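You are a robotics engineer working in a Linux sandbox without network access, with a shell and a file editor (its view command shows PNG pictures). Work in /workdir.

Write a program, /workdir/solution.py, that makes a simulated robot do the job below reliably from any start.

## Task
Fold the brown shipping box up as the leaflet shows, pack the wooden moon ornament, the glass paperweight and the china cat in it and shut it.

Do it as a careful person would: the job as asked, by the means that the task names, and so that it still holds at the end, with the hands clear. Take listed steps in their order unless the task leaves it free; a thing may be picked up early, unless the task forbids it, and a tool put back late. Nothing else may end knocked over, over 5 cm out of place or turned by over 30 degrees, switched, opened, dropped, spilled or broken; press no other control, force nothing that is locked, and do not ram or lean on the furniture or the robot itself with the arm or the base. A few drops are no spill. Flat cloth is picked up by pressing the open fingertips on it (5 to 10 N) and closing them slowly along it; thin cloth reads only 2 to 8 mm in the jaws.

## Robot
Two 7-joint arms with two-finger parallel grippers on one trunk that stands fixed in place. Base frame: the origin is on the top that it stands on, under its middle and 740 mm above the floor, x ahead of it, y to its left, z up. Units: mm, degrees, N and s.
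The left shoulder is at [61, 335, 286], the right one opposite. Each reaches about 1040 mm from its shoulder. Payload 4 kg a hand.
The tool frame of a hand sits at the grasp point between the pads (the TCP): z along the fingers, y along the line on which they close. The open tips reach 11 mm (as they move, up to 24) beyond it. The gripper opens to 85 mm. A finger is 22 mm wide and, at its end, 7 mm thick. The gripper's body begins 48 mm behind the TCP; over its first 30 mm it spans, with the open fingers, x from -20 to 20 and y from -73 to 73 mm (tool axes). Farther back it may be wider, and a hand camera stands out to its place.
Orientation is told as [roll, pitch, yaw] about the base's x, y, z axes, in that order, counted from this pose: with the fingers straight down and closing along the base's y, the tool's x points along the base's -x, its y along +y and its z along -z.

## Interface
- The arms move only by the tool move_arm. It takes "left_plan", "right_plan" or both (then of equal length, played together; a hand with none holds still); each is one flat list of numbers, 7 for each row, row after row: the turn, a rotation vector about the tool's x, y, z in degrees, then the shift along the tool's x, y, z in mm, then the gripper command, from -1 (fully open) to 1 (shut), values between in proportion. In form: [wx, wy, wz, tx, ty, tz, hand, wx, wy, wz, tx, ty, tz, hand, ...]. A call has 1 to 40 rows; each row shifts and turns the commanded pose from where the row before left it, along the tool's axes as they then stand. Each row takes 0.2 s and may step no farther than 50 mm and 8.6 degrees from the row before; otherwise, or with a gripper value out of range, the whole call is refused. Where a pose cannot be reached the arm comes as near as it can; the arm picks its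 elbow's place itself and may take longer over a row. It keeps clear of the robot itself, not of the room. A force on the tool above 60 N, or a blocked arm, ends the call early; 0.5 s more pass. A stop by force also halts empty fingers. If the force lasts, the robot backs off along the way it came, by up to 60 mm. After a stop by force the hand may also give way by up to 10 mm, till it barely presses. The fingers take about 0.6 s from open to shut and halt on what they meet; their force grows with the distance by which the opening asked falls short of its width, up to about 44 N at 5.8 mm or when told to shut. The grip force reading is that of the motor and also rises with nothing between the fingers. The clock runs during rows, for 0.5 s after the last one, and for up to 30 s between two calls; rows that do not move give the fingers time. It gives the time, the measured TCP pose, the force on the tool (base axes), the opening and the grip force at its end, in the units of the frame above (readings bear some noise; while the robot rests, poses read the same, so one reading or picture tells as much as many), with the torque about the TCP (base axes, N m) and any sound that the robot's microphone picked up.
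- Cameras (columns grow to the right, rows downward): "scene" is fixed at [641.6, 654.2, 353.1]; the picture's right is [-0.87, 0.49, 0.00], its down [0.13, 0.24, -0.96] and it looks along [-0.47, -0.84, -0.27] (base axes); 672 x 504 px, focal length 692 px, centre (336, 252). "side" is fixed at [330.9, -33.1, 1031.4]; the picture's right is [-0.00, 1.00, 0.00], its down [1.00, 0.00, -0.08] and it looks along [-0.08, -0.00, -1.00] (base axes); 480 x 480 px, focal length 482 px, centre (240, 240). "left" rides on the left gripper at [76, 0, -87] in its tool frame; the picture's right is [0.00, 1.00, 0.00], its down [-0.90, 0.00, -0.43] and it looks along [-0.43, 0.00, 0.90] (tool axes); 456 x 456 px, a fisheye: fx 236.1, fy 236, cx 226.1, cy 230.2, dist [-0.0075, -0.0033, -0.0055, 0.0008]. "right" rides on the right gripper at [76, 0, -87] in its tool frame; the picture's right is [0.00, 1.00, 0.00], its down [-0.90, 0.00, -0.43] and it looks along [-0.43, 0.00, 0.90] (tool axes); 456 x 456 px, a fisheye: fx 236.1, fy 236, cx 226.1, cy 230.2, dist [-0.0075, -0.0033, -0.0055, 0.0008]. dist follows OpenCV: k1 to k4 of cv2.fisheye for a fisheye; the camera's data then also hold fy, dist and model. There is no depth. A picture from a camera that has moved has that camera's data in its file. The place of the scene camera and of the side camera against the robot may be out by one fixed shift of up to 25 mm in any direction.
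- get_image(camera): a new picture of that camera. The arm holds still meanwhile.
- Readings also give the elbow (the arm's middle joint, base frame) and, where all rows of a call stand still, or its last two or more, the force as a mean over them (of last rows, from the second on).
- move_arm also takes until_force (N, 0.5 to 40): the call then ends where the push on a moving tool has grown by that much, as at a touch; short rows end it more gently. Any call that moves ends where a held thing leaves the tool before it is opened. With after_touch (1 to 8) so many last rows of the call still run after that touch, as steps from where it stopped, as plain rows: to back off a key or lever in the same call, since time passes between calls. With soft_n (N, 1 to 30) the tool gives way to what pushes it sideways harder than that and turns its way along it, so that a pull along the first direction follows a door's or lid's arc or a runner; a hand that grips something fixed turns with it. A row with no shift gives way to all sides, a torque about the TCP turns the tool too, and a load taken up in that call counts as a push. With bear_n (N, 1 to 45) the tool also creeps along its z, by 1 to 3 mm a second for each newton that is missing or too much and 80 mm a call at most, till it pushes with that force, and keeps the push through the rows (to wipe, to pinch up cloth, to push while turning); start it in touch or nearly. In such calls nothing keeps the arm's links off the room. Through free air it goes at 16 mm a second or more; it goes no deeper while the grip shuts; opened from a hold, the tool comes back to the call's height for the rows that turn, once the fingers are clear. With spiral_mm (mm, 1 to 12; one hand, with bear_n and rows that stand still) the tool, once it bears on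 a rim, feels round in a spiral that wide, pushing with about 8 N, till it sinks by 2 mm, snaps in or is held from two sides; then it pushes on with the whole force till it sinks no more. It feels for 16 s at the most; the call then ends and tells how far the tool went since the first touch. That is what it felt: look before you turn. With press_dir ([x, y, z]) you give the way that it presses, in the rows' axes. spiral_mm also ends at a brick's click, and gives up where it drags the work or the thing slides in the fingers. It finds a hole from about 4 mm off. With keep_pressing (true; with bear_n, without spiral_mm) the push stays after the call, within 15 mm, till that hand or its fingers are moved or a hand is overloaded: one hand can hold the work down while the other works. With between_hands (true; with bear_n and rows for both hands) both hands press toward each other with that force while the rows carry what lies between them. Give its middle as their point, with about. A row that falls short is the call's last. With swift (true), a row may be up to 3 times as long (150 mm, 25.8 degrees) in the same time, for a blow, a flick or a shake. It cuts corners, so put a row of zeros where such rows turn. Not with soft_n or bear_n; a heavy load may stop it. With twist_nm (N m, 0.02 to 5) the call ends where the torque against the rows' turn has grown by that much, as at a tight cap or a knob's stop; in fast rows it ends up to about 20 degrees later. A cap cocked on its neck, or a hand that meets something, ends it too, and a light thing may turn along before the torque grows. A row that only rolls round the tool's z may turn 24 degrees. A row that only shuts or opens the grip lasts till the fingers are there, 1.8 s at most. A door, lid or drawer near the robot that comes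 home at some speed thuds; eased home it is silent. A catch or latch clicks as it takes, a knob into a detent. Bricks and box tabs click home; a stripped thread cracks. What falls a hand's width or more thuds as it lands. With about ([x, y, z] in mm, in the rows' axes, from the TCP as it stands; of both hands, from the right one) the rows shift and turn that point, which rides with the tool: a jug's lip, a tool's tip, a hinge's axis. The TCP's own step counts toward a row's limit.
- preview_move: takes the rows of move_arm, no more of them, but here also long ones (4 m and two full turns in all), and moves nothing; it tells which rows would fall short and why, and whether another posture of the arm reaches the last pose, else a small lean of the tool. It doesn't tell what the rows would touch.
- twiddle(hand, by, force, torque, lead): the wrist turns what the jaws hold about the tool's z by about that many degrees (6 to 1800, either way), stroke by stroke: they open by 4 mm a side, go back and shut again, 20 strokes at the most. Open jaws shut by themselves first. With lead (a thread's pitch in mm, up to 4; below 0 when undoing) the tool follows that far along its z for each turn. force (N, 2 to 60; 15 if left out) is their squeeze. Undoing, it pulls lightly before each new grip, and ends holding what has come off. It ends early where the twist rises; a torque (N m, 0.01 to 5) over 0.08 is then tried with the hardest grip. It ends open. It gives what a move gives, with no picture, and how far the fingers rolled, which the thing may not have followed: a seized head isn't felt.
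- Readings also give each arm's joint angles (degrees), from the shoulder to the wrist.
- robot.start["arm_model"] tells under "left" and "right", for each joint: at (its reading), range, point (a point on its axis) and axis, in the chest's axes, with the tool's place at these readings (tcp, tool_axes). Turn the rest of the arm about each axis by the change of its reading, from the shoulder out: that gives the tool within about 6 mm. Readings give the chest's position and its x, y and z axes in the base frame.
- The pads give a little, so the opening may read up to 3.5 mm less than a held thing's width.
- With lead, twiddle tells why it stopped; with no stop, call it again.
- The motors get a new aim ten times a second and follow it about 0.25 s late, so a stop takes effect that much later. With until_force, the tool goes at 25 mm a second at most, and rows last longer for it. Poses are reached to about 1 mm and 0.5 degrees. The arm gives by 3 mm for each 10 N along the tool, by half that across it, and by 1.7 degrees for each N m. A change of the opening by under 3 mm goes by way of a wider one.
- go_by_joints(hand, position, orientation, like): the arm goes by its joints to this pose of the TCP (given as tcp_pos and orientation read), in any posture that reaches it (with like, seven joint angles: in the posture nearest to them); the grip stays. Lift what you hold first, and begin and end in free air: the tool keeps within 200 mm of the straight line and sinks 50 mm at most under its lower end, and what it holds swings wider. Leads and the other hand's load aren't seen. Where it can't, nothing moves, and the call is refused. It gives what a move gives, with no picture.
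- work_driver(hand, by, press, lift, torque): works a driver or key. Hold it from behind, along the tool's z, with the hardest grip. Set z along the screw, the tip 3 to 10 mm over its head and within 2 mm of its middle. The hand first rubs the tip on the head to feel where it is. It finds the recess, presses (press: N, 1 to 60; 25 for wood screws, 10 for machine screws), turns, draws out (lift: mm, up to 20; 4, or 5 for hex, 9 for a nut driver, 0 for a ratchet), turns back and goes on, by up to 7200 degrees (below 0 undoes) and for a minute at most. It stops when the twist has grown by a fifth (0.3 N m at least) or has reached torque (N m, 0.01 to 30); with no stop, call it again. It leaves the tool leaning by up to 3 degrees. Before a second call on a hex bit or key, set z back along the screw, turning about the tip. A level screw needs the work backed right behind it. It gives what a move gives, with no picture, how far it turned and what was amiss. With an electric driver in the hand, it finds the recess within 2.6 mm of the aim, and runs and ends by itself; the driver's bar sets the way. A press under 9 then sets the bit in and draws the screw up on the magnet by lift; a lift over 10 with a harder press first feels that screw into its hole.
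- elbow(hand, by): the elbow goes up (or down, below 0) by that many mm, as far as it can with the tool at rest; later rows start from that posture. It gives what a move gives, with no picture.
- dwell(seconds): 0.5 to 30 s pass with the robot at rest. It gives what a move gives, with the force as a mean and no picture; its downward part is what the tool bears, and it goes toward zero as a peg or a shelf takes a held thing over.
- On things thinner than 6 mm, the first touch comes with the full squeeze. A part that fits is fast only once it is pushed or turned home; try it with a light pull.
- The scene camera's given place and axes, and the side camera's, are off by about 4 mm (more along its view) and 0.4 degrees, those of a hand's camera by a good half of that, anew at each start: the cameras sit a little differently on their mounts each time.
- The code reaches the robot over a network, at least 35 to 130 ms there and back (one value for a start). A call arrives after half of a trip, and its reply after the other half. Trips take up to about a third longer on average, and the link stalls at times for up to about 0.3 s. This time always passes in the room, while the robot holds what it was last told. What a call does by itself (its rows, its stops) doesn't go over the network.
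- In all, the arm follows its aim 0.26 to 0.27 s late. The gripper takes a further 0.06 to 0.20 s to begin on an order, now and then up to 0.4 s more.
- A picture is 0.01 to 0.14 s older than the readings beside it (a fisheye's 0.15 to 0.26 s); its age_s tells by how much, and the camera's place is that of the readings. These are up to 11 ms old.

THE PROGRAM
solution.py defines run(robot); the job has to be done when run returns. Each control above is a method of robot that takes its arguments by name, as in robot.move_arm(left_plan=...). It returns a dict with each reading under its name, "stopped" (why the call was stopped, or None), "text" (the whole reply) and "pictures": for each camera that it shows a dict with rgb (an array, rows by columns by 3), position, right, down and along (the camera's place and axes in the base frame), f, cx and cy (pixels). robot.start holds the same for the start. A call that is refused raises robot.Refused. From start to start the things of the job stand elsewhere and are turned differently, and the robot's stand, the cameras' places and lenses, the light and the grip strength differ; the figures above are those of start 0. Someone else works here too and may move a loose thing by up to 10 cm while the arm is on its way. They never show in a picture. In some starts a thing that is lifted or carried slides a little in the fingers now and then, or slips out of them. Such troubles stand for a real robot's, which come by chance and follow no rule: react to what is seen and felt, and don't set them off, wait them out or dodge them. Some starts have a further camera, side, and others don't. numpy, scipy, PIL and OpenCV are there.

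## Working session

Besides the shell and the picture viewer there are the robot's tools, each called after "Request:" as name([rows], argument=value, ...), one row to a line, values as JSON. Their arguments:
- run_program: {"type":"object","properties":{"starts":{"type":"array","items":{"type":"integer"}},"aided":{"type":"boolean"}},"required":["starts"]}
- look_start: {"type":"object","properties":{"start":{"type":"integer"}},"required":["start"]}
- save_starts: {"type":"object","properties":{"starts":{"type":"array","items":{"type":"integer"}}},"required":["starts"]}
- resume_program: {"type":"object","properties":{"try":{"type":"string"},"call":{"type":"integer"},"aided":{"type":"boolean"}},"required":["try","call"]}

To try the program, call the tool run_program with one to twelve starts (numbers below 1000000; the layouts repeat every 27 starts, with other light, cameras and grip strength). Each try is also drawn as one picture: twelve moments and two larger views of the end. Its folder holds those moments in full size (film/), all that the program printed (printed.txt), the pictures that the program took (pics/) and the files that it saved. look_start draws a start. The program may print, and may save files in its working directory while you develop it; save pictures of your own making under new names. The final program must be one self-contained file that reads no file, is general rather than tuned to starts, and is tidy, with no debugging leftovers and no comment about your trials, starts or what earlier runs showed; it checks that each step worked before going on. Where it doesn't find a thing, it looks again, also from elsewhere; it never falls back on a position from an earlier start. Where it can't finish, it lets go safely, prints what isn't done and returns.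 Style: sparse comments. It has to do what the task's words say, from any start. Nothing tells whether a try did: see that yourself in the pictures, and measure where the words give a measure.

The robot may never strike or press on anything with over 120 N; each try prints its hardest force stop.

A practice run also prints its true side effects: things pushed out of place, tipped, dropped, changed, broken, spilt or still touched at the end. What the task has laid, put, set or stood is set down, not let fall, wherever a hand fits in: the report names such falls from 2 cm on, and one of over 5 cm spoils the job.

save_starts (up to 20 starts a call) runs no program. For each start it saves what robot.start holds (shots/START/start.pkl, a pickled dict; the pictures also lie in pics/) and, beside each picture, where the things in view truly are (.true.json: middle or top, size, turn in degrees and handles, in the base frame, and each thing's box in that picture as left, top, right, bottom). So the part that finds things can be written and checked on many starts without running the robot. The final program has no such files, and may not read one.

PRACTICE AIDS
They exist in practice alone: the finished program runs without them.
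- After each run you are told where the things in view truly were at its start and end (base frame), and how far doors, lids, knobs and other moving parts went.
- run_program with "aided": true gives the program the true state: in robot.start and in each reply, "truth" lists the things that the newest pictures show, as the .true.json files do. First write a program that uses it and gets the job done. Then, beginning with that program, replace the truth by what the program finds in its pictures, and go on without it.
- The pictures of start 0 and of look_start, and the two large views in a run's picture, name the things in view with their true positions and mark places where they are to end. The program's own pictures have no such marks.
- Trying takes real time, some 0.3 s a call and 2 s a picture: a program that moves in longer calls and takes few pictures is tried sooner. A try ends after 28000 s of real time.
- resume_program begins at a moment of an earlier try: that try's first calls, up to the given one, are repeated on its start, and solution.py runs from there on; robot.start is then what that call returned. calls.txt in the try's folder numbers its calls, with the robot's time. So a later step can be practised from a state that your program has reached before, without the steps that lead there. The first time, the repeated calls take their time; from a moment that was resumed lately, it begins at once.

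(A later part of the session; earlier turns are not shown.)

```bash
cd /workdir; cat src/h_job.py
```

```text
class Slide(Step):
    """Slides the box through these places: by a standing wall, or else by pressing on the flat blank."""

    def __init__(self, box, places):
        self.box, self.places = box, places
        walls = {(s * (99 + 35 * cosd(box.angles['side' + tag])), y): abs(y) / 30 for s, tag in ((1, '+'), (-1, '-'))
                 for y in (0, 35, -35) if 68 < box.angles['side' + tag] < 112}
        if box.angles['inner'] > 80:
            walls |= {(x, -73): abs(x) / 40 for x in (0, 50, -50)}
        self.pinch, self.gap = bool(walls), 28 if walls else WIDE
        ways = styles(spot=walls or {(0, 0): .5, (0, 50): 0, (0, -50): 1, (0, 190): 3},
                      turn=any_yaw(180 if walls else 90), lean=tilts(15, 30, 42))
        self.work = Role(ways, self.path, gap=self.gap, with_box=False, bears=not walls)

    def poses(self, way, places):
        yaw = way.turn + 90 * (self.pinch and way.spot[1] != -73)
        z, end = (30 + abs(way.lean) / 7, TIP) if self.pinch else (3 + abs(way.lean) / 5.5, OPEN_TIP)
        pose = reach_to((*way.spot, z), yaw, toward(yaw, way.lean), end=end)
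        return [Frame(*place).pose(pose) for place in places]

    def path(self, way):
        poses = self.poses(way, [*self.places[:-1:2], self.places[-1]])
        return [raised_to(poses[0], HOVER), *poses, raised_to(poses[-1], HOVER)]

    def motion(self, job, arm, way):
        start, *path = self.poses(way, [job.box.place, *self.places[1:]])
        if self.pinch:
            job.move(arm, raised_to(start, 62), step=25, rest=1)
            if job.move(arm, start, step=5, until_force=5):
                raise Trouble('a finger came down on the wall')
            job.grip(arm, 0)
            if arm.gap > 1:
                job.move(arm, *path, step=15, spin=5.1)
                job.box = job.box.moved(self.places[-1])
            job.grip(arm, self.gap)
        else:
            job.touch(arm, start)
            job.press(arm, 7)
            job.press(arm, 7, between(arm.aim, [shifted(arm.aim, pose[0] - start[0]) for pose in path], 15))
            job.box = job.box.moved((*self.places[-1, :2], job.box.yaw))


# The job

class Job(Hands):
    """Keeps track of the room, the box and the ornaments, and sees the steps through."""

    def __init__(self, robot):
        super().__init__(robot)
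        self.room, self.box, self.outlook, self.ornaments, self.views = Room(), None, None, ornaments(), []

    def note(self, *a, **k):
        pass

    def travel(self, goals):
        """Takes the hands to these poses by free ways, parking them first if they are in each other's way."""
        legs = [(arm, pose) for arm, pose in goals.items() if norm(pose[0] - arm.aim[0]) + norm(twist(pose[1], arm.aim[1])) > 2]
        if not legs:
            return
        idle = [arm for arm in self.arms.values() if not arm.pressing and not arm.carrying]
        asides = [[(arm, spot)] for arm in idle for spot in parking(arm.side)]
        asides += [[(arm, parking(arm.side)[k]) for arm in arms] for k in (1, 0, 2) for arms in (idle, idle[::-1])]
        orders = [legs, legs[::-1]][:len(legs)] + [aside + sorted(goals.items(), key=lambda leg: leg[0] is aside[0][0]) for aside in asides if aside]
        for order in orders:
            paths = self.routes(order, len(goals) == 2)
            if paths and self.follow(paths):
                for arm in goals:
                    self.raise_elbow(arm)
                return
        raise Trouble('there is no free way for the hands')

    def routes(self, legs, paired):
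        """The paths for these moves, one after another. Hands that are meant to work together may end up close."""
        poses, spheres = {arm: arm.aim for arm in self.arms.values()}, {arm: arm.spheres() for arm in self.arms.values()}
        card, paths = self.box.raised() if self.box else (), []
        for k, (arm, pose) in enumerate(legs, 1):
            gap, other = arm.gap if arm.carrying else max(arm.opening, arm.gap), spheres[self.arms[-arm.side]]
            margin, *there = self.room.margin(arm.side, *pose, gap)
            if margin < LEAST - 6 or arms_apart(*there, *other) < (LEAST - 6 if paired and k == len(legs) else 12):
                return None
            paths.append((arm, route(arm.side, poses[arm], pose, gap, self.room, card, other, arm.carrying)))
            if not paths[-1][1]:
                return None
            poses[arm], spheres[arm] = pose, there
        return paths

    def follow(self, paths):
        """Plays the paths, two of them at once where the arms stay well apart. Returns whether they could be followed."""
        if len(paths) == 2 and paths[0][0] is not paths[1][0]:
            count = max(len(path) for _, path in paths)
            spheres = [arm_at(arm.side, *stacked(path + path[-1:] * (count - len(path))), max(arm.gap, arm.opening))[:2] for arm, path in paths]
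            if arms_apart(*spheres[0], *spheres[1]).min() > 18 and self.reaches(dict(paths)):
                self.play(dict(paths))
                return True
        for k, (arm, path) in enumerate(paths):
            if not self.reaches({arm: path}):
                for each in self.arms.values():
                    self.raise_elbow(each)
                if not self.reaches({arm: path}):
                    return False
            self.play({arm: between(arm.aim, path)}, rest=2 * (k == len(paths) - 1))
        return True

    def clear_of(self, arm, poses):
        """A parking place for the other hand that leaves this arm free at these poses."""
        rated = PARKED[-arm.side].rate(-arm.side, None, self.room, self.arms[-arm.side])
        gaps = arms_apart(rated.centres, rated.radii, *arm_at(arm.side, *stacked(poses), WIDE)[:2]).min(1)
        return parking(-arm.side)[(np.minimum(rated.margins, gaps - 20) - rated.costs).argmax()]

    def hold(self, arm, pose, force):
        """Presses the box down and sees where that has left it."""
        if abs(self.touch(arm, self.box.pose(pose), above=12) - 1) > 8:
            raise Trouble('the holding hand met something unexpected')
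        self.press(arm, force)
        if self.locate(self.look()) > 25:
            raise Trouble('the box has shifted')

    def put_down(self, arm):
        """Lowers whatever a hand still holds till it stands, and opens."""
        if arm.carrying and arm.gap > 25:
            self.move(arm, shifted(arm.aim, (2 - tip_of(arm.aim)[2]) * UP), step=5, until_force=3)
        arm.carrying = False
        self.grip(arm, max(60, min(arm.gap + 14, WIDE)))

    def lookouts(self):
        """Views from further out along the table, one after another."""
        lid_side = 1 if cosd(self.box.yaw) > 0 else -1
        for side, spot in product((lid_side, -lid_side), (2, 3)):
            yield from self.views_from(self.arms[side], parking(side)[spot])

    def views_from(self, arm, pose):
        if self.room.margin(arm.side, *pose, arm.gap)[0] > 25:
            try:
                self.travel({arm: pose})
            except Trouble:
                return
            yield self.look(arm)

    def survey(self):
        """Finds the blank and the ornaments, learns the cameras' mounts from the blank and maps the room."""
        for arm in self.arms.values():
            arm.opening = 0
        self.play({arm: between(arm.aim, [raised_to(arm.aim, 330)]) for arm in self.arms.values()})
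        views, match = [], 0
        for k, (x, y, yaw) in enumerate(((370, 200, 0), (330, 150, -90), (300, 110, -170), (430, 150, -130), (380, 290, -130))):
            if k < 3 or match < .55:
                self.travel({arm: reach_to((x, y * side, 330), yaw * side) for side, arm in self.arms.items()})
                views += self.look()
            if k >= 2 and match < .55:
                learn_colours(views[2:])
                match, self.box = find_box(views, Box(0, 0, 0))
        if match < .4:
            raise Trouble('the flat box is nowhere in sight')
        learn_colours(views, self.box)
        self.box = fit_box(views, self.box, {}, calibrate=True)[0]
        self.take_stock(views)
        side = 1 if cosd(self.box.yaw) > 0 else -1
        for x, y, yaw in ((370, 420, -90), (130, 660, 0)):
            views += next(self.views_from(self.arms[side], reach_to((x, y * side, 330), yaw * side)), [])
        self.box = fit_box(views, self.box, {}, calibrate=True, reaches=(5, 4))[0]
        self.take_stock(views)

    def take_stock(self, views):
        for ornament in self.ornaments:
            match, place = find_ornament(views, ornament, self.box, self.off_the_card)
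            ornament.place = fit_ornament(views, ornament, place)[1] if match > .25 else None
        self.room.map(views, self.box, [ornament.place.origin for ornament in self.ornaments if ornament.place])

    def off_the_card(self, points):
        return np.abs((self.box.local(points)[..., :2] - (0, 65)) / (130, 230)).max(-1) > 1

    def update_room(self, but=None):
        self.room.set_loose([ornament.place.origin for ornament in self.ornaments
                             if ornament.place and not ornament.packed and ornament is not but])

    def sight(self, ornament, views):
        """Updates an ornament's place from views that should show it; it may have been moved or dropped."""
        last = ornament.place
        share, ornament.place = fit_ornament(views, ornament, last)
        if share < .55:
            match, place = find_ornament(views, ornament, self.box, lambda points: norm(points - last.origin) < 170)
            share, ornament.place = fit_ornament(views, ornament, place) if match > .2 else (0, None)
        self.note('sight', name=ornament.name, share=share, place=ornament.place)
        if share < .4:
            ornament.place = None
        return ornament.place

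    def search(self, ornament):
        side = 1 if cosd(self.box.yaw) > 0 else -1
        arm = self.arms[side]
        for x, y, yaw in ((330, 150, -90), (300, 110, -170), (370, 420, -90), (130, 660, 0), (370, 420, 170)):
            for views in self.views_from(arm, reach_to((x, y * side, 330), yaw * side)):
                match, place = find_ornament(views, ornament, self.box)
                if match > .4:
                    ornament.place = fit_ornament(views, ornament, place)[1]
                    return ornament.place
        raise Trouble(f'the {ornament.name} is nowhere in sight')

    def locate(self, views, far=False):
        """Fits the box to new views. Returns how far it is from where it was thought to be."""
        before, self.views = self.box, views
        loose = {name: 5 for name, angle in before.angles.items() if abs(angle) > 3}
        box, share = fit_box(views, before, loose)
        if share < .5 or far:
            other, better = fit_box(views, find_box(views, before, before.yaw + np.arange(-36, 37, 3))[1], loose)
            box, share = (other, better) if better > share + .05 else (box, share)
        self.note('locate', box=box, share=share)
        if share < .25:
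            raise Trouble('the box is not where it was')
        self.box = box
        return norm((box.place - before.place) * (1, 1, 2))

    def choose(self, options):
        """Which of these sets of crease angles the last views agree with best. The box takes it on."""
        scores = [sum(view.agreement(self.box.folded(angles)) for view in self.views)
                  - sum(abs(angle - self.box.angles[name]) for name, angle in angles.items()) for angles in options]
        self.note('choose', scores=np.array(scores) - max(scores))
        self.box = self.box.folded(options[np.argmax(scores)])
        self.locate(self.views)
        return np.argmax(scores)

    def measure(self, panel, angles):
        self.choose([{panel: angle} for angle in (self.box.angles[panel], *angles)])
        return self.box.angles[panel]

    def begin(self, plan, work, help, opening):
        """Brings the hands to where their courses start. Returns whether the arms can follow these."""
        worker, helper = self.arms[plan.side], self.arms[-plan.side]
        courses = {helper: help or [parking(-plan.side)[plan.help.spot]], worker: work}
        worker.opening, helper.opening = opening, 0
        self.travel({arm: course[0] for arm, course in courses.items()})
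        if self.locate(self.look()) > 15:
            raise Trouble('the box was moved')
        return self.reaches({arm: between(arm.aim, course) for arm, course in courses.items()})

    def lift_hands(self, first):
        for side in (first, -first):
            self.lift(self.arms[side], HOVER)

    def slide_toward(self, place):
        """Slides the box as far toward a place as one hand can take it in one go."""
        way = Slides(self.box, self.room).way_to(place)
        counts = () if way is None else sorted({max(2, round(len(way) * share)) for share in (1, .8, .6, .4, .2, 0)}, reverse=True)
        legs = [Slide(self.box, way[:count]) for count in counts]
        for wanted in (8, LEAST):
            for slide in legs:
                plan = arrange(slide, self.box, self.room, self.arms)
                if plan.margin > wanted and self.begin(plan, slide.path(plan.work), [], slide.gap):
                    self.note('slide', place=place, stop=slide.places[-1], plan=plan)
                    slide.motion(self, self.arms[plan.side], plan.work)
                    self.lift(self.arms[plan.side], HOVER + 50)
                    self.locate(self.look(), far=True)
                    return True
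        return False

    def spare_spot(self, ornament):
        """A free spot within easy reach, as far from the middle of the table as it needs to be."""
        spots = vec(*product(range(int(self.room.rear) + 70, int(self.room.front) - 70, 30), range(-720, 721, 30), [8]))
        self.update_room(ornament)
        free = np.minimum(self.room.distance(spots), cKDTree(self.box.cloud()).query(spots)[0])
        reach = np.max([self.room.margin(side, *stacked([reach_to(spot, yaw) for spot in spots]), WIDE)[0]
                        for side in self.arms for yaw in (-90, 0, 90, 180)], 0)
        self.update_room()
        value = np.minimum(norm(spots - (200, 0, 0)), 520) - norm(spots - ornament.place.origin) / 5
        return spots[(value + 10 * (np.minimum(free, 65) + np.minimum(reach, AMPLE))).argmax(), :2]

    def clear_the_way(self, groups):
        """Sets the ornaments aside if they stand where the folding needs the room."""
        near = [thing for thing in self.ornaments if thing.place and norm(thing.place.origin - 200 * X) < 440]
        if near and self.rate_options(groups)[0][1] < FAIR:
            groups[:0] = [[SetAside(thing)] for thing in sorted(near, key=lambda thing: -norm(thing.place.origin))]

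    def rate_options(self, groups):
        """Places for the next step and their merits, best first. Where the box is comes first if it will do."""
        for step in sum(groups, []):
            step.consider(self)
        self.outlook = self.outlook or Outlook(self.room)
        here = self.box.place, self.merit(groups)
        if here[1] > FAIR:
            return [here]
        targets = self.outlook.targets(groups, Slides(self.box, self.room))
        self.note('options', now=here[1], best=targets[0], step=groups[0][0].name)
        return [target for target in targets[:4] if target[1] > here[1] + 2.5] + [here]

    def merit(self, groups):
        return max(self.outlook.merit(groups, step, self.box.place) for step in groups[0])

    def make_room(self, groups):
        """Picks the next step, sliding the box to a better place first if it needs one."""
        for place, promise in self.rate_options(groups)[:-1]:
            slides = 0
            while slides < 7 and self.slide_toward(place):
                slides += 1
                off = norm(offset(self.box.place, place) * (1, 1, 2 * (len(self.box.raised()) > 0)))
                if off < 6 or off < 25 and self.merit(groups) > promise - 5:
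                    break
            if slides:
                break
        return max(groups[0], key=lambda step: self.outlook.merit(groups, step, self.box.place))

    def work_through(self, groups):
        """Does the groups of steps in their order, taking each step off once it is done."""
        while groups:
            failures = 0
            while groups[0]:
                try:
                    step = self.make_room(groups)
                    if step.attempt(self):
                        groups[0].remove(step)
                        continue
                except Trouble as trouble:
                    print(f'Before {groups[0][0].name}: {trouble}.')
                    self.recover()
                failures += 1
                if failures > 4:
                    raise Trouble('repeated tries failed')
            groups.pop(0)

    def withdraw(self):
        for arm in self.arms.values():
            if arm.carrying or arm.gap > arm.opening + 1:
                self.put_down(arm)
        self.lift_hands(1 if self.arms[-1].pressing else -1)
        self.travel({arm: reach_to((330, 170 * side, 330), -100 * side) for side, arm in self.arms.items()})

    def recover(self):
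        try:
            self.withdraw()
            self.locate(self.look(), far=True)
        except Trouble as trouble:
            print(f'While looking again: {trouble}.')


def run(robot):
    job, groups = Job(robot), None
    try:
        job.survey()
        groups = all_steps(job.ornaments)
        job.work_through(groups)
        print('The box is folded, packed and shut.')
    except Trouble as trouble:
        left = ', '.join(step.name for group in groups for step in group) if groups else 'the whole job'
        print(f'Stopped, as {trouble}. Not done: {left}.')
    try:
        job.withdraw()
    except Trouble as trouble:
        print(f'The hands could not be drawn back, as {trouble}.')
```

```bash
cd /workdir; sed -n 1,400p src/g_steps.py
```

```text
# The steps

HOVER = 110


def holding(spots, card):
    ways = styles(spot=spots, yaw=any_yaw(90), lean=leans(20))
    return Role(ways, lambda way: [reach_to((*way.spot, z), way.yaw, way.lean) for z in (HOVER, 3)], card, bears=True)


class Step:
    """A step of the job. The working hand makes the fold while the other holds the box down.

    Subclasses give the name, the crease angles that result, the ways of each hand and the motion.
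    """
    result, help, press, hold_height, gap, hover = {}, None, 42, 3, 0, HOVER
    footing = np.array([(x, y, 0) for x in (-60, 60) for y in (-50, 50)], float)

    def prepare(self, before):
        """Works out the card's shapes during the step, from its shape before."""
        self.before, self.after = before, before.folded(self.result)
        inside = vec(*product(range(-80, 81, 40), (-60, 0, 60), [10]))
        self.swept = np.vstack([inside, *(shape.raised()[::2] for shape in self.shapes())])

    def shapes(self):
        return [self.before, self.after]

    def card_except(self, *names):
        return self.before.folded(dict.fromkeys(names, 0)).raised()

    @cached_property
    def hands_apart(self):
        if not self.help:
            return AMPLE
        (work, a), (helper, b) = (hand_at(role.p, role.axes, role.gap) for role in (self.work, self.help))
        return np.array([apart(way[:, None, None], a, helper, b).min((0, 2)) for way in work])

    def courses(self, plan):
        """The key poses of the two hands, in the box's frame."""
        path, held = self.path(plan.work), self.help and self.hold_pose(plan.help)
        return [raised_to(path[0], self.hover), *path], [raised_to(held, HOVER), held] if held else []

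    def hold_pose(self, way):
        return reach_to((*way.spot, self.hold_height), way.yaw, way.lean)

    def consider(self, job):
        """Takes in whatever else than the box the step depends on."""

    def attempt(self, job):
        """One go at the step. Returns whether the pictures then show it done."""
        plan = arrange(self, job.box, job.room, job.arms)
        job.note('plan', step=self.name, plan=plan)
        if min(plan.margin, setting(self, job.box, job.room)) < LEAST:
            raise Trouble('there is no room for it')
        self.work.costs[self.work.ways.index(plan.work)] += 4
        if not job.begin(plan, *([job.box.pose(pose) for pose in course] for course in self.courses(plan)), self.gap):
            raise Trouble('the arms would not reach')
        try:
            self.perform(job, plan)
            job.box = job.box.folded(self.result)
        except Trouble as trouble:
            print(f'While {self.name}: {trouble}.')
        job.lift_hands(plan.side)
        job.locate(job.look())
        return self.done(job)

    def perform(self, job, plan):
        worker, helper = job.arms[plan.side], job.arms[-plan.side]
        if self.help:
            job.hold(helper, self.hold_pose(plan.help), self.press)
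        self.motion(job, worker, plan.work)

    def role(self, ways, card):
        def whole(path):
            return [raised_to(path[0], self.hover), *path, raised_to(path[-1], HOVER)]

        return Role(ways, lambda way: whole(self.path(way)), card, self.gap)


class Crease(Step):
    """Catches a flat panel by its edge, lifts it and bends it far enough to stay at its angle."""

    def __init__(self, name, panel, middle, width, offsets, bend, rest, spots):
        self.name, self.panel, self.width, self.bend, self.offsets, self.spots = name, panel, width, bend, offsets, spots
        self.result = self.at(rest)
        self.frame = Frame(*middle, bearing(vec(*PANELS[panel][2])))
        self.footing = self.frame.point([(width + 32, 0, 0), (-100, 0, 0)])

    def at(self, angle):
        """The crease angles with the panel at this one. Ears that hang on it get splayed by the table."""
        return {self.panel: angle} | {name: -30 * (angle > 50) for name, panel in PANELS.items() if panel[0] == self.panel}

    def shapes(self):
        return [self.before.folded(self.at(angle)) for angle in (45, 90, self.bend)]

    @cached_property
    def work(self):
        ways = styles(along=self.offsets, yaw={0: 0, 180: .5}, tilt=tilts(12, 22))
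        return self.role(ways, self.before.raised())

    @cached_property
    def help(self):
        spots = {tuple(self.frame.point([*spot, 0])[:2]): cost for spot, cost in self.spots.items()}
        return holding(spots, np.vstack([shape.raised() for shape in self.shapes()]))

    def pose(self, way, out, z, lean=6):
        return self.frame.pose(reach_to((out, way.along, z), way.yaw, (-lean, way.tilt), (-11, 0)))

    def path(self, way):
        end = self.width * cosd(self.bend)
        return [self.pose(way, self.width + 9, 0), self.pose(way, .7 * self.width, .7 * self.width),
                self.pose(way, end, 25, 0), self.pose(way, end, 15, 0)]

    def motion(self, job, arm, way):
        w, k, angle = self.width, self.width / 45.5, job.box.angles[self.panel]
        outward = job.box.axes @ self.frame.axes[:, 0]
        ground = beyond = 0

        def stroke(*points):
            job.move(arm, *[job.box.pose(self.pose(way, out + beyond, z + ground, *lean)) for out, z, *lean in points])

        if angle < 22:
            ground = job.touch(arm, job.box.pose(self.pose(way, w + 9, 0)))
            out = w - 13
            stroke((w + 4, -.5), (w - .5, -1), (w - 6.5, -1.5), (out, -2))
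            for _ in range(3):
                lack = 21 - arm.force @ outward
                if lack > 2:
                    out -= min(8, lack)
                    stroke((out, -2))
            give = arm.lag @ outward
            beyond = out + give - w
            job.note('edge', beyond=beyond, give=give, ground=ground, force=arm.force @ outward)
            if arm.force @ outward < 13 or not -16 < beyond < 8:
                raise Trouble('the finger missed the edge')
            stroke(*[(w * cosd(t) - give * share, w * sind(t) - 2) for t, share in
                     ((3, 1), (6, 1), (10, 1), (14, 1), (18, 1), (22, 1), (26, .95), (31, .85), (36, .75), (42, .6))])
        else:
            stroke((w * cosd(angle) + 14, 60, 3), (w * cosd(angle) + 12, min(29 * k, w * sind(angle) - 10), 3))
        stroke(*[(out * k, 29 * k, lean) for out, lean in ((19, 5), (14, 4), (9, 2), (4, 0), (-2, 0))
                 if out * k < w * cosd(angle) + 10])
        if self.bend > 135:
            out, z = -.85 * w - 10, w * sind(self.bend) + 1
            stroke(*[(u * k, v * k, 0) for u, v in ((-9, 30), (-17, 30), (-27, 28), (-38, 24))],
                   *[(out, max(z, v * k), 0) for v in (20, 13, 0)])
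            job.dwell(6)
            stroke(*[(u * k, v * k, 0) for u, v in ((-36, 26), (-23, 34), (-9, 38), (6, 38), (21, 38))])
        else:
            job.dwell(1)
            stroke(*[(out, 24, 0) for out in (6, 12, 20, 30, 40)])

    def done(self, job):
        job.choose([self.at(angle) for angle in range(0, 125, 5)])
        return job.box.angles[self.panel] > (74 if self.bend > 135 else 28)


class Ear(Step):
    """Sweeps one of the side walls' ears round into the box."""
    press = 15

    def __init__(self, name, panel, across, end):
        self.name, self.panel, self.across, self.end, self.result = name, panel, across, end, {panel: 90}

    def shapes(self):
        return [self.before.folded({self.panel: angle}) for angle in (-35, 30, 90, 150)]

    @cached_property
    def work(self):
        # A hand that leans onto the ear's top edge tips the wall, and the ear then digs into the card below.
        away = {lean: cost for lean, cost in leans(14, 26).items() if toward(15) * (self.across, self.end) @ lean >= 0}
        return self.role(styles(yaw={0: 0, 90: 1, 180: 0, 270: 1}, lean=away), self.card_except(self.panel))

    @cached_property
    def help(self):
        spots = {(x, y): abs(x) / 40 for x, y in ((0, 220), (-55, 190), (55, 190), (0, -150), (-60, -150), (60, -150))}
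        return holding(spots | {(0, -self.end * 30): 1}, np.vstack([shape.raised() for shape in self.shapes()]))

    def pose(self, way, angle, clear):
        along, behind = vec(-self.across * sind(angle), self.end * cosd(angle)), vec(self.across * cosd(angle), self.end * sind(angle))
        half = np.abs(vec(*behind, 0) @ down(way.yaw)[:, :2]) @ (11, 4.6)
        slant = min(0, behind @ way.lean) * -.3
        spot = vec(self.across * 100, self.end * 73.4) + 40 * along + (1.5 + half + slant + clear) * behind
        return reach_to((*spot, 9 + norm(vec(*way.lean)) / 7), way.yaw, way.lean)

    def beside_wall(self, way, x):
        return reach_to((self.across * x, self.end * 58, 35), way.yaw, way.lean, (-self.across * (4.6 if way.yaw % 180 else 11), 0))

    def path(self, way):
        return [*(self.pose(way, angle, 0) for angle in (-50, 20, 90, 150)), self.beside_wall(way, 114)]

    def motion(self, job, arm, way):
        first = min(job.box.angles[self.panel], 40) - 12

        def stroke(angles, clear):
            job.move(arm, *[job.box.pose(self.pose(way, angle, clear)) for angle in angles])

        start = job.box.pose(self.pose(way, first, 10))
        job.move(arm, raised_to(start, 65), raised_to(start, 30), start, step=20, rest=0)
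        stroke(np.linspace(first + 5, max(30, first + 10), 5), -1)
        job.note('ear', force=job.box.axes.T @ arm.force)
        if norm(arm.force) > 7:
            stroke([15, 0], 6)
            raise Trouble('the ear caught on the card')
        stroke(np.linspace(45, 150, 9), -1)
        job.dwell(3)
        stroke(np.linspace(150, 80, 5), 2)
        # The wall has given way outward, and only an upright one will stop the front.
        outside, upright = (job.box.pose(self.beside_wall(way, x)) for x in (114, 94.5))
        job.move(arm, raised_to(arm.aim, 65), raised_to(outside, 65), outside, upright, step=20)
        job.note('upright', force=job.box.axes.T @ arm.force)
        job.dwell(1.5)
        job.move(arm, outside, step=10)

    def done(self, job):
        return job.measure(self.panel, range(-50, 111, 10)) > 55


def on_front(angles, reach=44):
    """Where a point of the inner wall is, this far from the rim, as the front's three creases bend: y and z."""
    slopes, lengths = np.cumsum(angles), vec(45, 6.7, reach)
    return vec(-76.5 - lengths @ cosd(slopes), lengths @ sind(slopes))


class FrontUp(Step):
    """One open finger lifts the front's free edge by friction, so that the other gets under it and raises it."""
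    name, result, gap = 'raising the front', {'front': 48, 'rim': 2, 'inner': 1}, WIDE
    footing = np.array([(-90, -205, 0), (90, -205, 0), (0, 60, 0)], float)

    def shapes(self):
        return [self.before.folded({'front': angle}) for angle in (20, 50, 95)]

    @cached_property
    def work(self):
        return self.role(styles(hand={1: 0, -1: 0}, yaw={-90: 0, 90: .5}, lean={0: 0, 10: 4, -10: 6}), ())

    @cached_property
    def help(self):
        spots = {(0, 50): 0, (-40, 50): 1, (40, 50): 1, (0, 25): 0, (-45, 20): 1, (45, 20): 1}
        return holding(spots, np.vstack([shape.raised() for shape in self.shapes()]))

    @staticmethod
    def pose(way, finger, y, z, roll=0, skew=0):
        k = way.hand
        pose = reach_to((0, 0, z), way.yaw, (-k * roll, way.lean), (finger * k * 45.5, 11), OPEN_TIP)
        return Frame(k * (43 + finger * 45.5), y, k * skew).pose(pose)

    def path(self, way):
        return [self.pose(way, 1, -183, 0), self.pose(way, -1, -140, 50), self.pose(way, -1, -76, 64)]

    def motion(self, job, arm, way):
        def stroke(*poses, spin=8):
            job.move(arm, *[job.box.pose(self.pose(way, *pose)) for pose in poses], spin=spin)

        def edge(angles, push, drop=0):
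            return on_front(angles) + (push + 1.2, ground - drop)

        angle = job.box.angles['front']
        if angle < 18:
            ground = job.touch(arm, job.box.pose(self.pose(way, 1, -183, 0, -1, 4)))
            y = -174
            stroke(*[(1, u, ground - .3, -1, 4) for u in (-180, -177, y)])
            while arm.force @ job.box.axes[:, 1] > -4 and y < -163:
                y += 2
                stroke((1, y, ground - .3, -1, 4))
            force = -arm.force @ job.box.axes[:, 1]
            push = y + 171 + (9 - force) / 1.35
            job.note('front edge', y=y, force=force, push=push, ground=ground)
            stroke((1, *edge((0, 0, 0), push, 1), -1, 4), *[(1, *edge((t, t, t), push), -1, 4) for t in (2, 4, 6)])
            stroke((1, *edge((6, 6, 6), push), 8, 4), spin=5)
            drop = 91 * sind(8)
            stroke((1, *edge((6, 6, 6), push), 8, 0), (-1, *edge((6, 6, 6), push, drop), 8, -3), spin=2)
            stroke((-1, *edge((10, 9, 8), push - .5, drop), 4, -3), (-1, *edge((15, 12, 11), push - .5, drop), 0, -2),
                   *[(-1, *edge((t, 14, 12), push - .5, drop + more)) for t, more in ((22, 0), (30, 0), (40, 3), (50, 8))])
        else:
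            y, z = -76.5 - 95 * cosd(angle), max(6, min(64, 95 * sind(angle) - 20))
            stroke((-1, y - 14, 90), (-1, y - 14, z), (-1, y + 8, z))
        stroke((-1, -112, 68), (-1, -98, 66), (-1, -86, 64), (-1, -76, 64))
        job.dwell(3)
        stroke((-1, -100, 60), (-1, -135, 55), (-1, -165, 55), (-1, -180, 60))

    def done(self, job):
        return job.measure('front', range(0, 91, 8)) > 32


class RollOver(Step):
    """Bends the front's rim and inner wall over the ears, so that their creases take a set."""
    name, result, press, hover = 'rolling the front over', {'front': 54, 'rim': 55, 'inner': 25}, 28, 120
    SHAPES = [dict(front=front, rim=rim, inner=inner) for front in (20, 38, 52)
              for rim, inner in ((1, 1), (20, 1), (42, 2), (45, 13), (55, 25), (58, 45), (90, 10))]

    def shapes(self):
        return [self.before, self.before.folded({'front': 92, 'rim': 30, 'inner': 5}), self.before.folded({'front': 90, 'rim': 90})]

    @cached_property
    def work(self):
        return self.role(styles(x={0: 0, 15: 1.5, -15: 1.5}, yaw={-90: 0, 90: .5}, tilt=tilts(12, 24)), ())

    @cached_property
    def help(self):
        spots = {(0, 58): 0, (-40, 55): 1, (40, 55): 1, (0, 100): 3}
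        return holding(spots, np.vstack([shape.raised() for shape in self.shapes()]))

    @staticmethod
    def pose(way, y, z, lean=0):
        return reach_to((way.x, y, z), way.yaw, (way.tilt, lean))

    @staticmethod
    def bends(box):
        return vec(*(box.angles[name] for name in ('front', 'rim', 'inner')))

    def swing(self, box, reach, behind, onward):
        """A fingertip's way down behind the inner wall, along with it till the front stands, and on through these points."""
        front, *rest = self.bends(box)
        y = min(on_front((front - 12, *rest), length)[0] for length in (reach, 44)) - 6 - behind
        points = [(y, 105), (y, on_front((front - 6, *rest), reach)[1])]
        points += [on_front((angle, *rest), reach) + (-behind, 1.5) for angle in np.linspace(front, 88, 4)]
        return points + [(y, min(z, points[-1][1] + 1)) for y, z in onward if y > points[-1][0]]

    def path(self, way):
        return [self.pose(way, -172, 56), self.pose(way, -80, 84), self.pose(way, -30, 68),
                self.pose(way, -28, 35, 12), self.pose(way, -46, 15, 12)]

    def motion(self, job, arm, way):
        def stroke(*points):
            job.move(arm, *[job.box.pose(self.pose(way, *point, 12)) for point in points], step=6)
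            job.note('roll', at=points[-1], force=job.box.axes.T @ arm.force)

        onward = (-73, 84), (-59, 80), (-51, 75), (-44, 71), (-37, 69), (-30, 68)
        job.move(arm, *[job.box.pose(self.pose(way, *point)) for point in self.swing(job.box, 30, 11, onward)], step=20)
        # The edge now lies under the fingertip, which draws the front back off the ears.
        stroke((-31, 67), (-34, 63), (-36, 58), (-36, 50))
        for point in (-35, 42), (-35, 35), (-36, 28), (-39, 22), (-44, 18):
            stroke(point)
            if norm(arm.force) > 20:
                break
        job.dwell(2)
        stroke((-30, point[1] + 10), (-30, 55))

    def done(self, job):
        job.choose(self.SHAPES)
        return job.box.angles['rim'] > 32


class LockFront(RollOver):
    """Takes the inner wall down with one finger, squeezes it to the front and presses the rim till the tabs are home."""
    name, result, gap = 'locking the front', {'front': 89, 'rim': 89, 'inner': 90}, 45

    @cached_property
    def work(self):
        return self.role(styles(x={0: 0, 15: 1, -15: 1}, yaw={0: 0, 180: 0}, tilt=tilts(12, 24)), ())

    def pose(self, way, y, z, gap=gap):
        """By the inner finger's pad."""
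        return super().pose(way, y - gap / 2, z + abs(way.tilt) / 5)

    def path(self, way):
        return [self.pose(way, -112, 60), self.pose(way, -40, 35), self.pose(way, -50, 5), self.pose(way, -68, 5, 9)]

    def motion(self, job, arm, way):
        def stroke(*points, step=8):
            job.move(arm, *[job.box.pose(self.pose(way, *point, max(arm.opening, 9))) for point in points], step=step)
            job.note('roll', at=points[-1], force=job.box.axes.T @ arm.force, gap=arm.gap)
            if norm(arm.force) > 26:
                raise Trouble('the inner wall jammed')

        onward = [(-60, 55), (-48, 50)]
        stroke(*(self.swing(job.box, 22, 4.6, onward) if job.box.angles['inner'] < 70 else [(-48, 105), (-48, 50)]), step=20)
        stroke((-42, 43), (-40, 35))
        stroke((-40, 26), (-43, 18))
        stroke((-46, 11), (-49, 5))
        for arm.opening, y, z in ((36, -53, 4.5), (28, -57, 4.5), (0, -68, 5.5), (0, -68, 5.5)):
            stroke((y, z))
        if arm.gap > 12:
            stroke((-68, 11), step=2)
        squeezed = arm.gap < 12
        job.grip(arm, 22 if squeezed else self.gap)
        job.lift(arm, 70)
        if not squeezed:
            raise Trouble('the inner wall would not come to the front')
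        arm.opening = 0
        job.touch(arm, job.box.pose(reach_to((way.x, -73, 48 + abs(way.tilt) / 5), way.yaw, (way.tilt, 0))), above=10)
        for _ in range(7):
            if arm.force[2] < 22:
                job.move(arm, shifted(arm.aim, -3 * UP))
        job.note('rim', z=tip_of(arm.pose)[2], force=arm.force, clicks=job.clicks)

    def done(self, job):
        if job.choose([self.result, *self.SHAPES]) or job.clicks < 2:
            return False
        job.box = job.box.folded(self.result)
        return True


def lid_edge(way, angle, lean, drop=15):
    """A closed hand behind the far edge of the lid, with the back and lid raised as one."""
    return reach_to((way.x, 76.5 + 189 * cosd(angle), 1.5 + 189 * sind(angle) - drop), way.yaw, (way.tilt, lean), (0, -11))


class BackUp(Step):
    """Lifts the lid by its flap, then pushes the back up from behind so that it stays raised."""
```

```bash
cd /workdir; sed -n 400,750p src/g_steps.py
```

```text
    """Lifts the lid by its flap, then pushes the back up from behind so that it stays raised."""
    name, result, press, gap = 'raising the back', {'back': 41}, 25, 30

    def shapes(self):
        return [self.before.folded({'back': angle}) for angle in (0, 30, 60, 90)]

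    @cached_property
    def work(self):
        return self.role(styles(x={0: 0, 35: 1, -35: 1}, grip={0: 0, 180: 0}, yaw={90: 0, -90: 4}, tilt=tilts(14, 28)), ())

    @cached_property
    def help(self):
        return holding({(0, -20): 0, (-35, -20): .5, (35, -20): .5}, np.vstack([shape.raised() for shape in self.shapes()]))

    @staticmethod
    def pinch(way, angle):
        p, axes = reach_to((way.x, 261, 20), way.grip, (way.tilt, -8), end=14 * UP)
        hinge = vec(way.x, 76.5, 1.5)
        return hinge + turn(X, angle) @ (p - hinge) * (1 + angle / 1500), turn(X, .9 * angle) @ axes

    def path(self, way):
        return [self.pinch(way, 0), self.pinch(way, 36), lid_edge(way, 5, 0), lid_edge(way, 50, 8), lid_edge(way, 94, 16)]

    def motion(self, job, arm, way):
        def stroke(*poses, **options):
            job.move(arm, *[job.box.pose(pose) for pose in poses], **options)

        angle = job.box.angles['back']
        if angle < 6:
            stroke(raised_to(self.pinch(way, 0), 55), self.pinch(way, 0), step=15, rest=0)
            job.grip(arm, 0)
            if not 1 < arm.gap < 7:
                job.grip(arm, self.gap)
                raise Trouble('the fingers missed the flap')
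            stroke(*[self.pinch(way, t) for t in range(4, 37, 4)])
            job.dwell(3)
            stroke(*[self.pinch(way, t) for t in range(32, 15, -4)])
            job.grip(arm, self.gap)
            job.move(arm, shifted(arm.aim, -55 * arm.aim[1][:, 2]), rest=0)
            angle = 7
        start = shifted(lid_edge(way, angle, 0), 16 * Y)
        arm.opening = 0
        job.travel({arm: job.box.pose(raised_to(start, 110 + 2 * angle))})
        stroke(start, *[lid_edge(way, t, max(0, t - 40) / 3.4) for t in (7, 12, 17, 23, 30, 40, 50, 60, 70, 80, 88, 94) if t >= angle], step=30)
        job.dwell(5)
        stroke(*[lid_edge(way, t, max(0, t - 40) / 4) for t in (80, 70, 60, 50, 40, 32)], shifted(lid_edge(way, 32, 0), vec(0, 20, 70)))

    def done(self, job):
        return job.measure('back', range(0, 71, 5)) > 28


class Carry(Step):
    """Takes an ornament and sets it down elsewhere. The hand keeps its lean, so the ornament stays upright."""
    gap, LEANS = 70, tilts(12, 24, 34, 44)

    @staticmethod
    def grasp(frame, yaw, lean, z):
        return frame.pose(reach_to((0, 0, z + 13 + abs(lean) / 7), yaw, toward(yaw, lean), end=10 * UP))

    def setting_down(self, frame, yaws, **options):
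        return Role(styles(yaw=yaws, lean=self.LEANS), lambda way: [self.grasp(frame, way.yaw, way.lean, z) for z in (65, 3)],
                    gap=self.gap, **options)

    def consider(self, job):
        """Finds each arm's best grasp for each lean, with the ornament where it now stands."""
        place, turns = self.ornament.place, self.ornament.turns
        if place:
            skews = {yaw: abs(wrap(yaw * 360 / turns)) * turns / 360 * (turns > 10) for yaw in range(0, 360, 15)}
            ways = styles(yaw={yaw: min(skew / 4, 9) for yaw, skew in skews.items() if skew < 20 or turns > 90}, lean=dict.fromkeys(self.LEANS, 0))
            role = Role(ways, lambda way: [self.grasp(place, way.yaw, way.lean, z) for z in (85, 0)], gap=self.gap, with_box=False)
            job.update_room(self.ornament)
            self.grasps = {}
            for side, arm in job.arms.items():
                rated = role.rate(side, None, job.room, arm)
                order = (rated.margins - rated.costs).argsort()
                best = {role.ways[k].lean: (role.ways[k].yaw, rated.margins[k] - role.ways[k].cost) for k in order}
                self.grasps[side] = {lean: yaw for lean, (yaw, _) in best.items()}
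                self.work.limits[side] = vec(*[best[way.lean][1] for way in self.work.ways])
            job.update_room()

    def approach(self, job):
        """Brings an open hand over the ornament, as often as it turns out to stand elsewhere."""
        ornament = self.ornament
        for _ in range(4):
            expected = ornament.place or job.search(ornament)
            self.consider(job)
            plan = arrange(self, job.box, job.room, job.arms)
            job.note('carry', plan=plan, yaw=plan.margin > LEAST and self.grasps[plan.side][plan.work.lean])
            if plan.margin < LEAST:
                raise Trouble('no hand can get at it')
            arm, yaw = job.arms[plan.side], self.grasps[plan.side][plan.work.lean]
            arm.opening = 78
            over = self.grasp(expected, yaw, plan.work.lean, 85)
            drop = self.grasp(self.goal(job), plan.work.yaw, plan.work.lean, 65)
            job.travel({job.arms[-plan.side]: job.clear_of(arm, between(over, [drop], 150, 40) + [over]), arm: over})
            place = job.sight(ornament, job.look(arm))
            if place and norm(place.origin - expected.origin) < 20:
                turned = wrap((place.yaw - expected.yaw) * 360 / ornament.turns) * ornament.turns / 360
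                if abs(turned) < 16:
                    return plan, Frame(*place.origin[:2], expected.yaw + turned * (ornament.turns > 10) + yaw)
        raise Trouble('it was not where it was last seen')

    def take(self, job, arm, spot, lean):
        ornament = self.ornament
        job.move(arm, self.grasp(spot, 0, lean, 42), step=25)
        if not job.sight(ornament, job.look(arm)) or norm(ornament.place.origin - spot.origin) > 9:
            raise Trouble('it was moved')
        if job.move(arm, self.grasp(spot, 0, lean, 0), step=5, until_force=5):
            raise Trouble('a finger came down on something')
        job.grip(arm, 0)
        job.note('grasp', gap=arm.gap, force=arm.force)
        if not ornament.width - 7 < arm.gap < 62:
            raise Trouble('the fingers missed it')
        arm.carrying = True
        job.update_room(ornament)
        job.move(arm, self.grasp(spot, 0, lean, 16), step=8)

    def attempt(self, job):
        plan, spot = self.approach(job)
        arm, way = job.arms[plan.side], plan.work

        def setting(z):
            return self.grasp(self.goal(job), way.yaw, way.lean, z + 3)

        try:
            self.take(job, arm, spot, way.lean)
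            width = arm.gap
            for _ in range(3):
                job.travel({arm: setting(62)})
                if arm.gap < width - 8:
                    raise Trouble('it slipped out of the fingers')
                if job.locate(job.look()) < 10:
                    break
            job.move(arm, setting(62), setting(22), step=15, rest=1)
            job.move(arm, setting(-8), step=3, until_force=2.5)
            job.note('set', z=arm.pose[0][2] - setting(0)[0][2], gap=arm.gap)
            self.ornament.place, arm.carrying = self.goal(job).inner(0, 0, way.yaw + self.ornament.place.yaw - spot.yaw), False
            job.grip(arm, width + 12)
            job.move(arm, setting(20), setting(100), step=20)
        except Trouble as trouble:
            print(f'While {self.name}: {trouble}.')
            job.put_down(arm)
            job.lift(arm, HOVER)
        job.locate(job.look())
        done = bool(self.ornament.place and job.sight(self.ornament, job.views)) and self.done(job)
        job.update_room()
        return done


class SetAside(Carry):
    """Takes an ornament out of the way of the folding."""

    def __init__(self, ornament, spot):
        self.name, self.ornament, self.spot = f'setting the {ornament.name} aside', ornament, Frame(*spot, 0)
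        self.work = self.setting_down(self.spot, any_yaw(45), with_box=False)

    def goal(self, job):
        return self.spot

    def done(self, job):
        return norm(self.ornament.place.origin - self.spot.origin) < 40


class Pack(Carry):
    def __init__(self, ornament):
        self.name, self.ornament = f'packing the {ornament.name}', ornament

    @cached_property
    def work(self):
        slot = self.ornament.slot
        return self.setting_down(Frame(*slot, 0), any_yaw(180 if abs(slot[0]) > 20 else 90), card=self.before.raised())

    def goal(self, job):
        """The spot nearest to its own that the packed ornaments leave free."""
        others = [job.box.local(other.place.origin)[:2] for other in job.ornaments if other.packed]
        slots = vec(*product(range(-60, 61, 4), range(-22, 39, 6)))
        room = np.min([np.full(len(slots), 62), *(norm(slots - other) for other in others)], 0)
        return job.box.inner(*slots[(room - norm(slots - self.ornament.slot) / 20).argmax()], 0)

    def done(self, job):
        x, y = job.box.local(self.ornament.place.origin)[:2]
        self.ornament.packed = abs(x) < 70 and -40 < y < 52
        return self.ornament.packed


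class Preclose(Step):
    """Bends the lid over the box, up to where its wings would meet the sides, so that its crease takes a set."""
    name, result, press, hold_height, hover = 'creasing the lid', {'back': 49, 'lid': 28}, 20, 48, 170

    def shapes(self):
        return [self.before, self.before.folded({'back': 80}), self.before.folded({'back': 90, 'lid': 50})]

    @cached_property
    def work(self):
        return self.role(styles(x={0: 0, 30: 1, -30: 1}, yaw={90: 0, -90: 4}, tilt=tilts(14, 28)), ())

    @cached_property
    def help(self):
        ways = styles(x={0: 0, 45: .5, -45: .5}, yaw={-90: 0}, tilt=tilts(15, 28), lean={-4: 2, -12: 0, -22: 1})
        return Role(ways, lambda way: [raised_to(self.hold_pose(way), HOVER), self.hold_pose(way)])

    def hold_pose(self, way):
        return reach_to((way.x, -74, 48), way.yaw, (way.tilt, way.lean), (0, 11))

    @staticmethod
    def on_lid(way, slope):
        return reach_to((way.x, 78 - 120 * cosd(slope) + 1.5 * sind(slope), 46.5 + 120 * sind(slope) + 1.5 * cosd(slope)),
                        way.yaw, (way.tilt, 15), (0, -11))

    def path(self, way):
        return [shifted(lid_edge(way, 30, 0), 14 * Y), lid_edge(way, 70, 12), self.on_lid(way, 80), self.on_lid(way, 40)]

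    def motion(self, job, arm, way):
        def stroke(*poses):
            job.move(arm, *[job.box.pose(pose) for pose in poses])

        stroke(self.path(way)[0], *[lid_edge(way, t, t / 6) for t in (40, 50, 60, 70, 80)],
               *[self.on_lid(way, slope) for slope in (95, 85, 75, 65, 55, 48, 43, 39)])
        job.dwell(6)
        stroke(*[self.on_lid(way, slope) for slope in (45, 55, 65, 75, 85, 95, 105)], lid_edge(way, 60, 10),
               shifted(lid_edge(way, 60, 10), vec(0, 20, 60)))

    def done(self, job):
        job.measure('lid', range(0, 51, 6))
        return job.box.angles['back'] + job.box.angles['lid'] > 58


class TuckWings(Step):
    """Both hands squeeze the wings in and carry the lid down till the wings are inside the walls."""
    name, result, hover = 'tucking the wings in', {'back': 76, 'lid': 76, 'wing+': 88, 'wing-': 88}, 190

    def shapes(self):
        return [self.before, self.before.folded({'back': 75, 'lid': 45}), self.after]

    def hand(self, across):
        return self.role(styles(across={across: 0}, yaw={0: 0, 180: 0}, tilt=tilts(16, 30)), ())

    work = cached_property(lambda self: self.hand(1))
    help = cached_property(lambda self: self.hand(-1))

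    @staticmethod
    def pose(way, back, lid, half, depth, tilt, lean):
        slope, k = back + lid, way.across
        y, z = vec(76.5, 1.5) + toward(back, 45) + toward(slope, 92) + toward(slope + 90, depth)
        p, axes = reach_to((0, 0, 0), way.yaw, (lean * k, 0), (-11 * k, 0))
        pitch = turn(X, -np.clip(tilt + way.tilt, -36, 36))
        return vec(k * half, y, z) + pitch @ p, pitch @ axes

    def path(self, way):
        return [self.pose(way, 49, 28, 138, 0, -23, 3), self.pose(way, 49, 28, 95, 17, -23, 14),
                self.pose(way, 80, 45, 95, 17, -5, 14), self.pose(way, 90, 74, 95, 17, 0, 14), self.pose(way, 90, 74, 115, 17, 0, 14)]

    def courses(self, plan):
        return [[raised_to(self.path(way)[0], self.hover), *self.path(way)] for way in (plan.work, plan.help)]

    def perform(self, job, plan):
        ways = {job.arms[plan.side]: plan.work, job.arms[-plan.side]: plan.help}
        back, lid = job.box.angles['back'], job.box.angles['lid']
        wing, tilt = min(job.box.angles['wing+'], job.box.angles['wing-'], 50) - 5, max(-30, min(0, 54 - back - lid))

        def stroke(*points, step=45):
            job.play({arm: between(arm.aim, [job.box.pose(self.pose(way, *point)) for point in points], step) for arm, way in ways.items()})
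            job.note('tuck', at=points[-1], forces=[job.box.axes.T @ arm.force for arm in ways])

        def depth(angle):
            return 15 - 37.4 * (1 - sind(angle))

        stroke((back, lid, 108 + 37.4 * cosd(wing), depth(wing), tilt, 3), step=20)
        stroke(*[(back, lid, 96 + 37.4 * cosd(t) - 3.5 * k, depth(t), tilt, 3)
                 for k, t in zip(np.linspace(0, 1, 9), np.linspace(wing, 90, 9))])
        half = 92.5
        stroke((back, lid, half, 17, tilt, 14))
        for _ in range(2):
            half = 95.3 - np.mean([way.across * arm.lag @ job.box.axes[:, 0] for arm, way in ways.items()])
            stroke((back, lid, half, 17, tilt, 14))
        if min(way.across * arm.force @ job.box.axes[:, 0] for arm, way in ways.items()) < 2:
            stroke((back, lid, 135, 10, tilt, 8))
            raise Trouble('the fingers missed the wings')
        stroke(*[(back + (90 - back) * k, lid + (48 - lid) * k, half, 17, tilt * (1 - k), 14) for k in np.linspace(0, 1, 15)[1:]])
        for angle in (54, 60, 66, 74):
            stroke((90, angle - 3, half, 17, 0, 14), (90, angle, half, 17, 0, 14))
            if sum(arm.force[2] for arm in ways) > 14:
                break
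        stroke(*[(90, angle, out, 17, 0, 14) for out in (96, 102, 115)])

    def done(self, job):
        return job.choose([self.after.angles, self.before.angles]) == 0


class Shut(Step):
    """Presses the lid home with one finger, while the other holds the flap back till it is inside the front."""
    name, result, hover, gap = 'shutting the lid', {'back': 90, 'lid': 91}, 150, 45

    @cached_property
    def work(self):
        return self.role(styles(x={0: 0, 25: 1, -25: 1}, yaw={0: 0, 180: 0}, tilt=tilts(12, 24)), ())

    def pose(self, way, y, z):
        """By the front finger's pad."""
        return reach_to((way.x, y + self.gap / 2, z + abs(way.tilt) / 5), way.yaw, (way.tilt, 0), end=21.5 * UP)

    def path(self, way):
        return [self.pose(way, -76, 120), self.pose(way, -55, 45)]

    def motion(self, job, arm, way):
        def stroke(*points):
            for point in points:
                job.move(arm, job.box.pose(self.pose(way, *point)), step=8)
                job.note('shut', at=point, force=job.box.axes.T @ arm.force)
                if norm(arm.force) > 14:
                    return False
            return True

        self.home = False
        job.move(arm, job.box.pose(self.pose(way, -76, 110)), step=20, rest=0)
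        if not stroke((-76, 82), (-57, 80), (-57, 70), (-59, 61)):
            raise Trouble('the flap would not go in')
        stroke((-62, 85), (-48, 85), (-48, 60), (-48, 52), (-48, 47), (-48, 43))
        self.home = job.box.pose(self.pose(way, -48, 49))[0][2] > arm.pose[0][2]
        job.dwell(3)
        job.move(arm, shifted(arm.aim, 25 * UP), step=5)

    def done(self, job):
        return self.home and job.choose([self.after.angles, self.before.angles]) == 0


def all_steps(things):
    """The job's steps, in groups within which the order is free."""
    floor = {(x, y): (159 + x) / 25 + abs(y) / 40 for x in (-159, -125, -99) for y in (0, 45, -45)}
    lid = {(-140, 0): 0, (-140, -45): 1, (-140, 35): 1, (-110, -50): 2, (-110, 35): 2}
    walls = [Crease(f'folding the {name} side up', 'side' + tag, (99 * s, 0), 45.5, {0: 0, 35: 2, -35: 2}, 156, 87, floor)
             for name, tag, s in (('right', '+', 1), ('left', '-', -1))]
    ears = [Ear(f'folding the {name} {end} ear in', f'{end} ear{tag}', s, e)
            for end, e in (('front', -1), ('back', 1)) for name, tag, s in (('right', '+', 1), ('left', '-', -1))]
    wings = [Crease(f'creasing the {name} wing', 'wing' + tag, (94.6 * s, 207), 37.4, {0: 0, 20: 1.5, -20: 1.5}, 92, 46,
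                    {(u, v * s): cost for (u, v), cost in lid.items()}) for name, tag, s in (('right', '+', 1), ('left', '-', -1))]
    flap = Crease('creasing the flap', 'flap', (0, 264.6), 38.4, {0: 0, 40: 1, -40: 1}, 171, 98,
                  {(-125, 0): 0, (-125, 45): 1, (-125, -45): 1})
    groups = [walls, ears, [FrontUp()], [RollOver()], [LockFront()], wings + [flap], [BackUp()], *([Pack(thing)] for thing in things),
              [Preclose()], [TuckWings()], [Shut()]]
    shape = Box(0, 0, 0)
    for group in groups:
        before, shape = shape, shape.folded({name: angle for step in group for name, angle in step.result.items()})
        for step in group:
            step.prepare(shape.folded({name: before.angles[name] for name in step.result}))
    return groups
```

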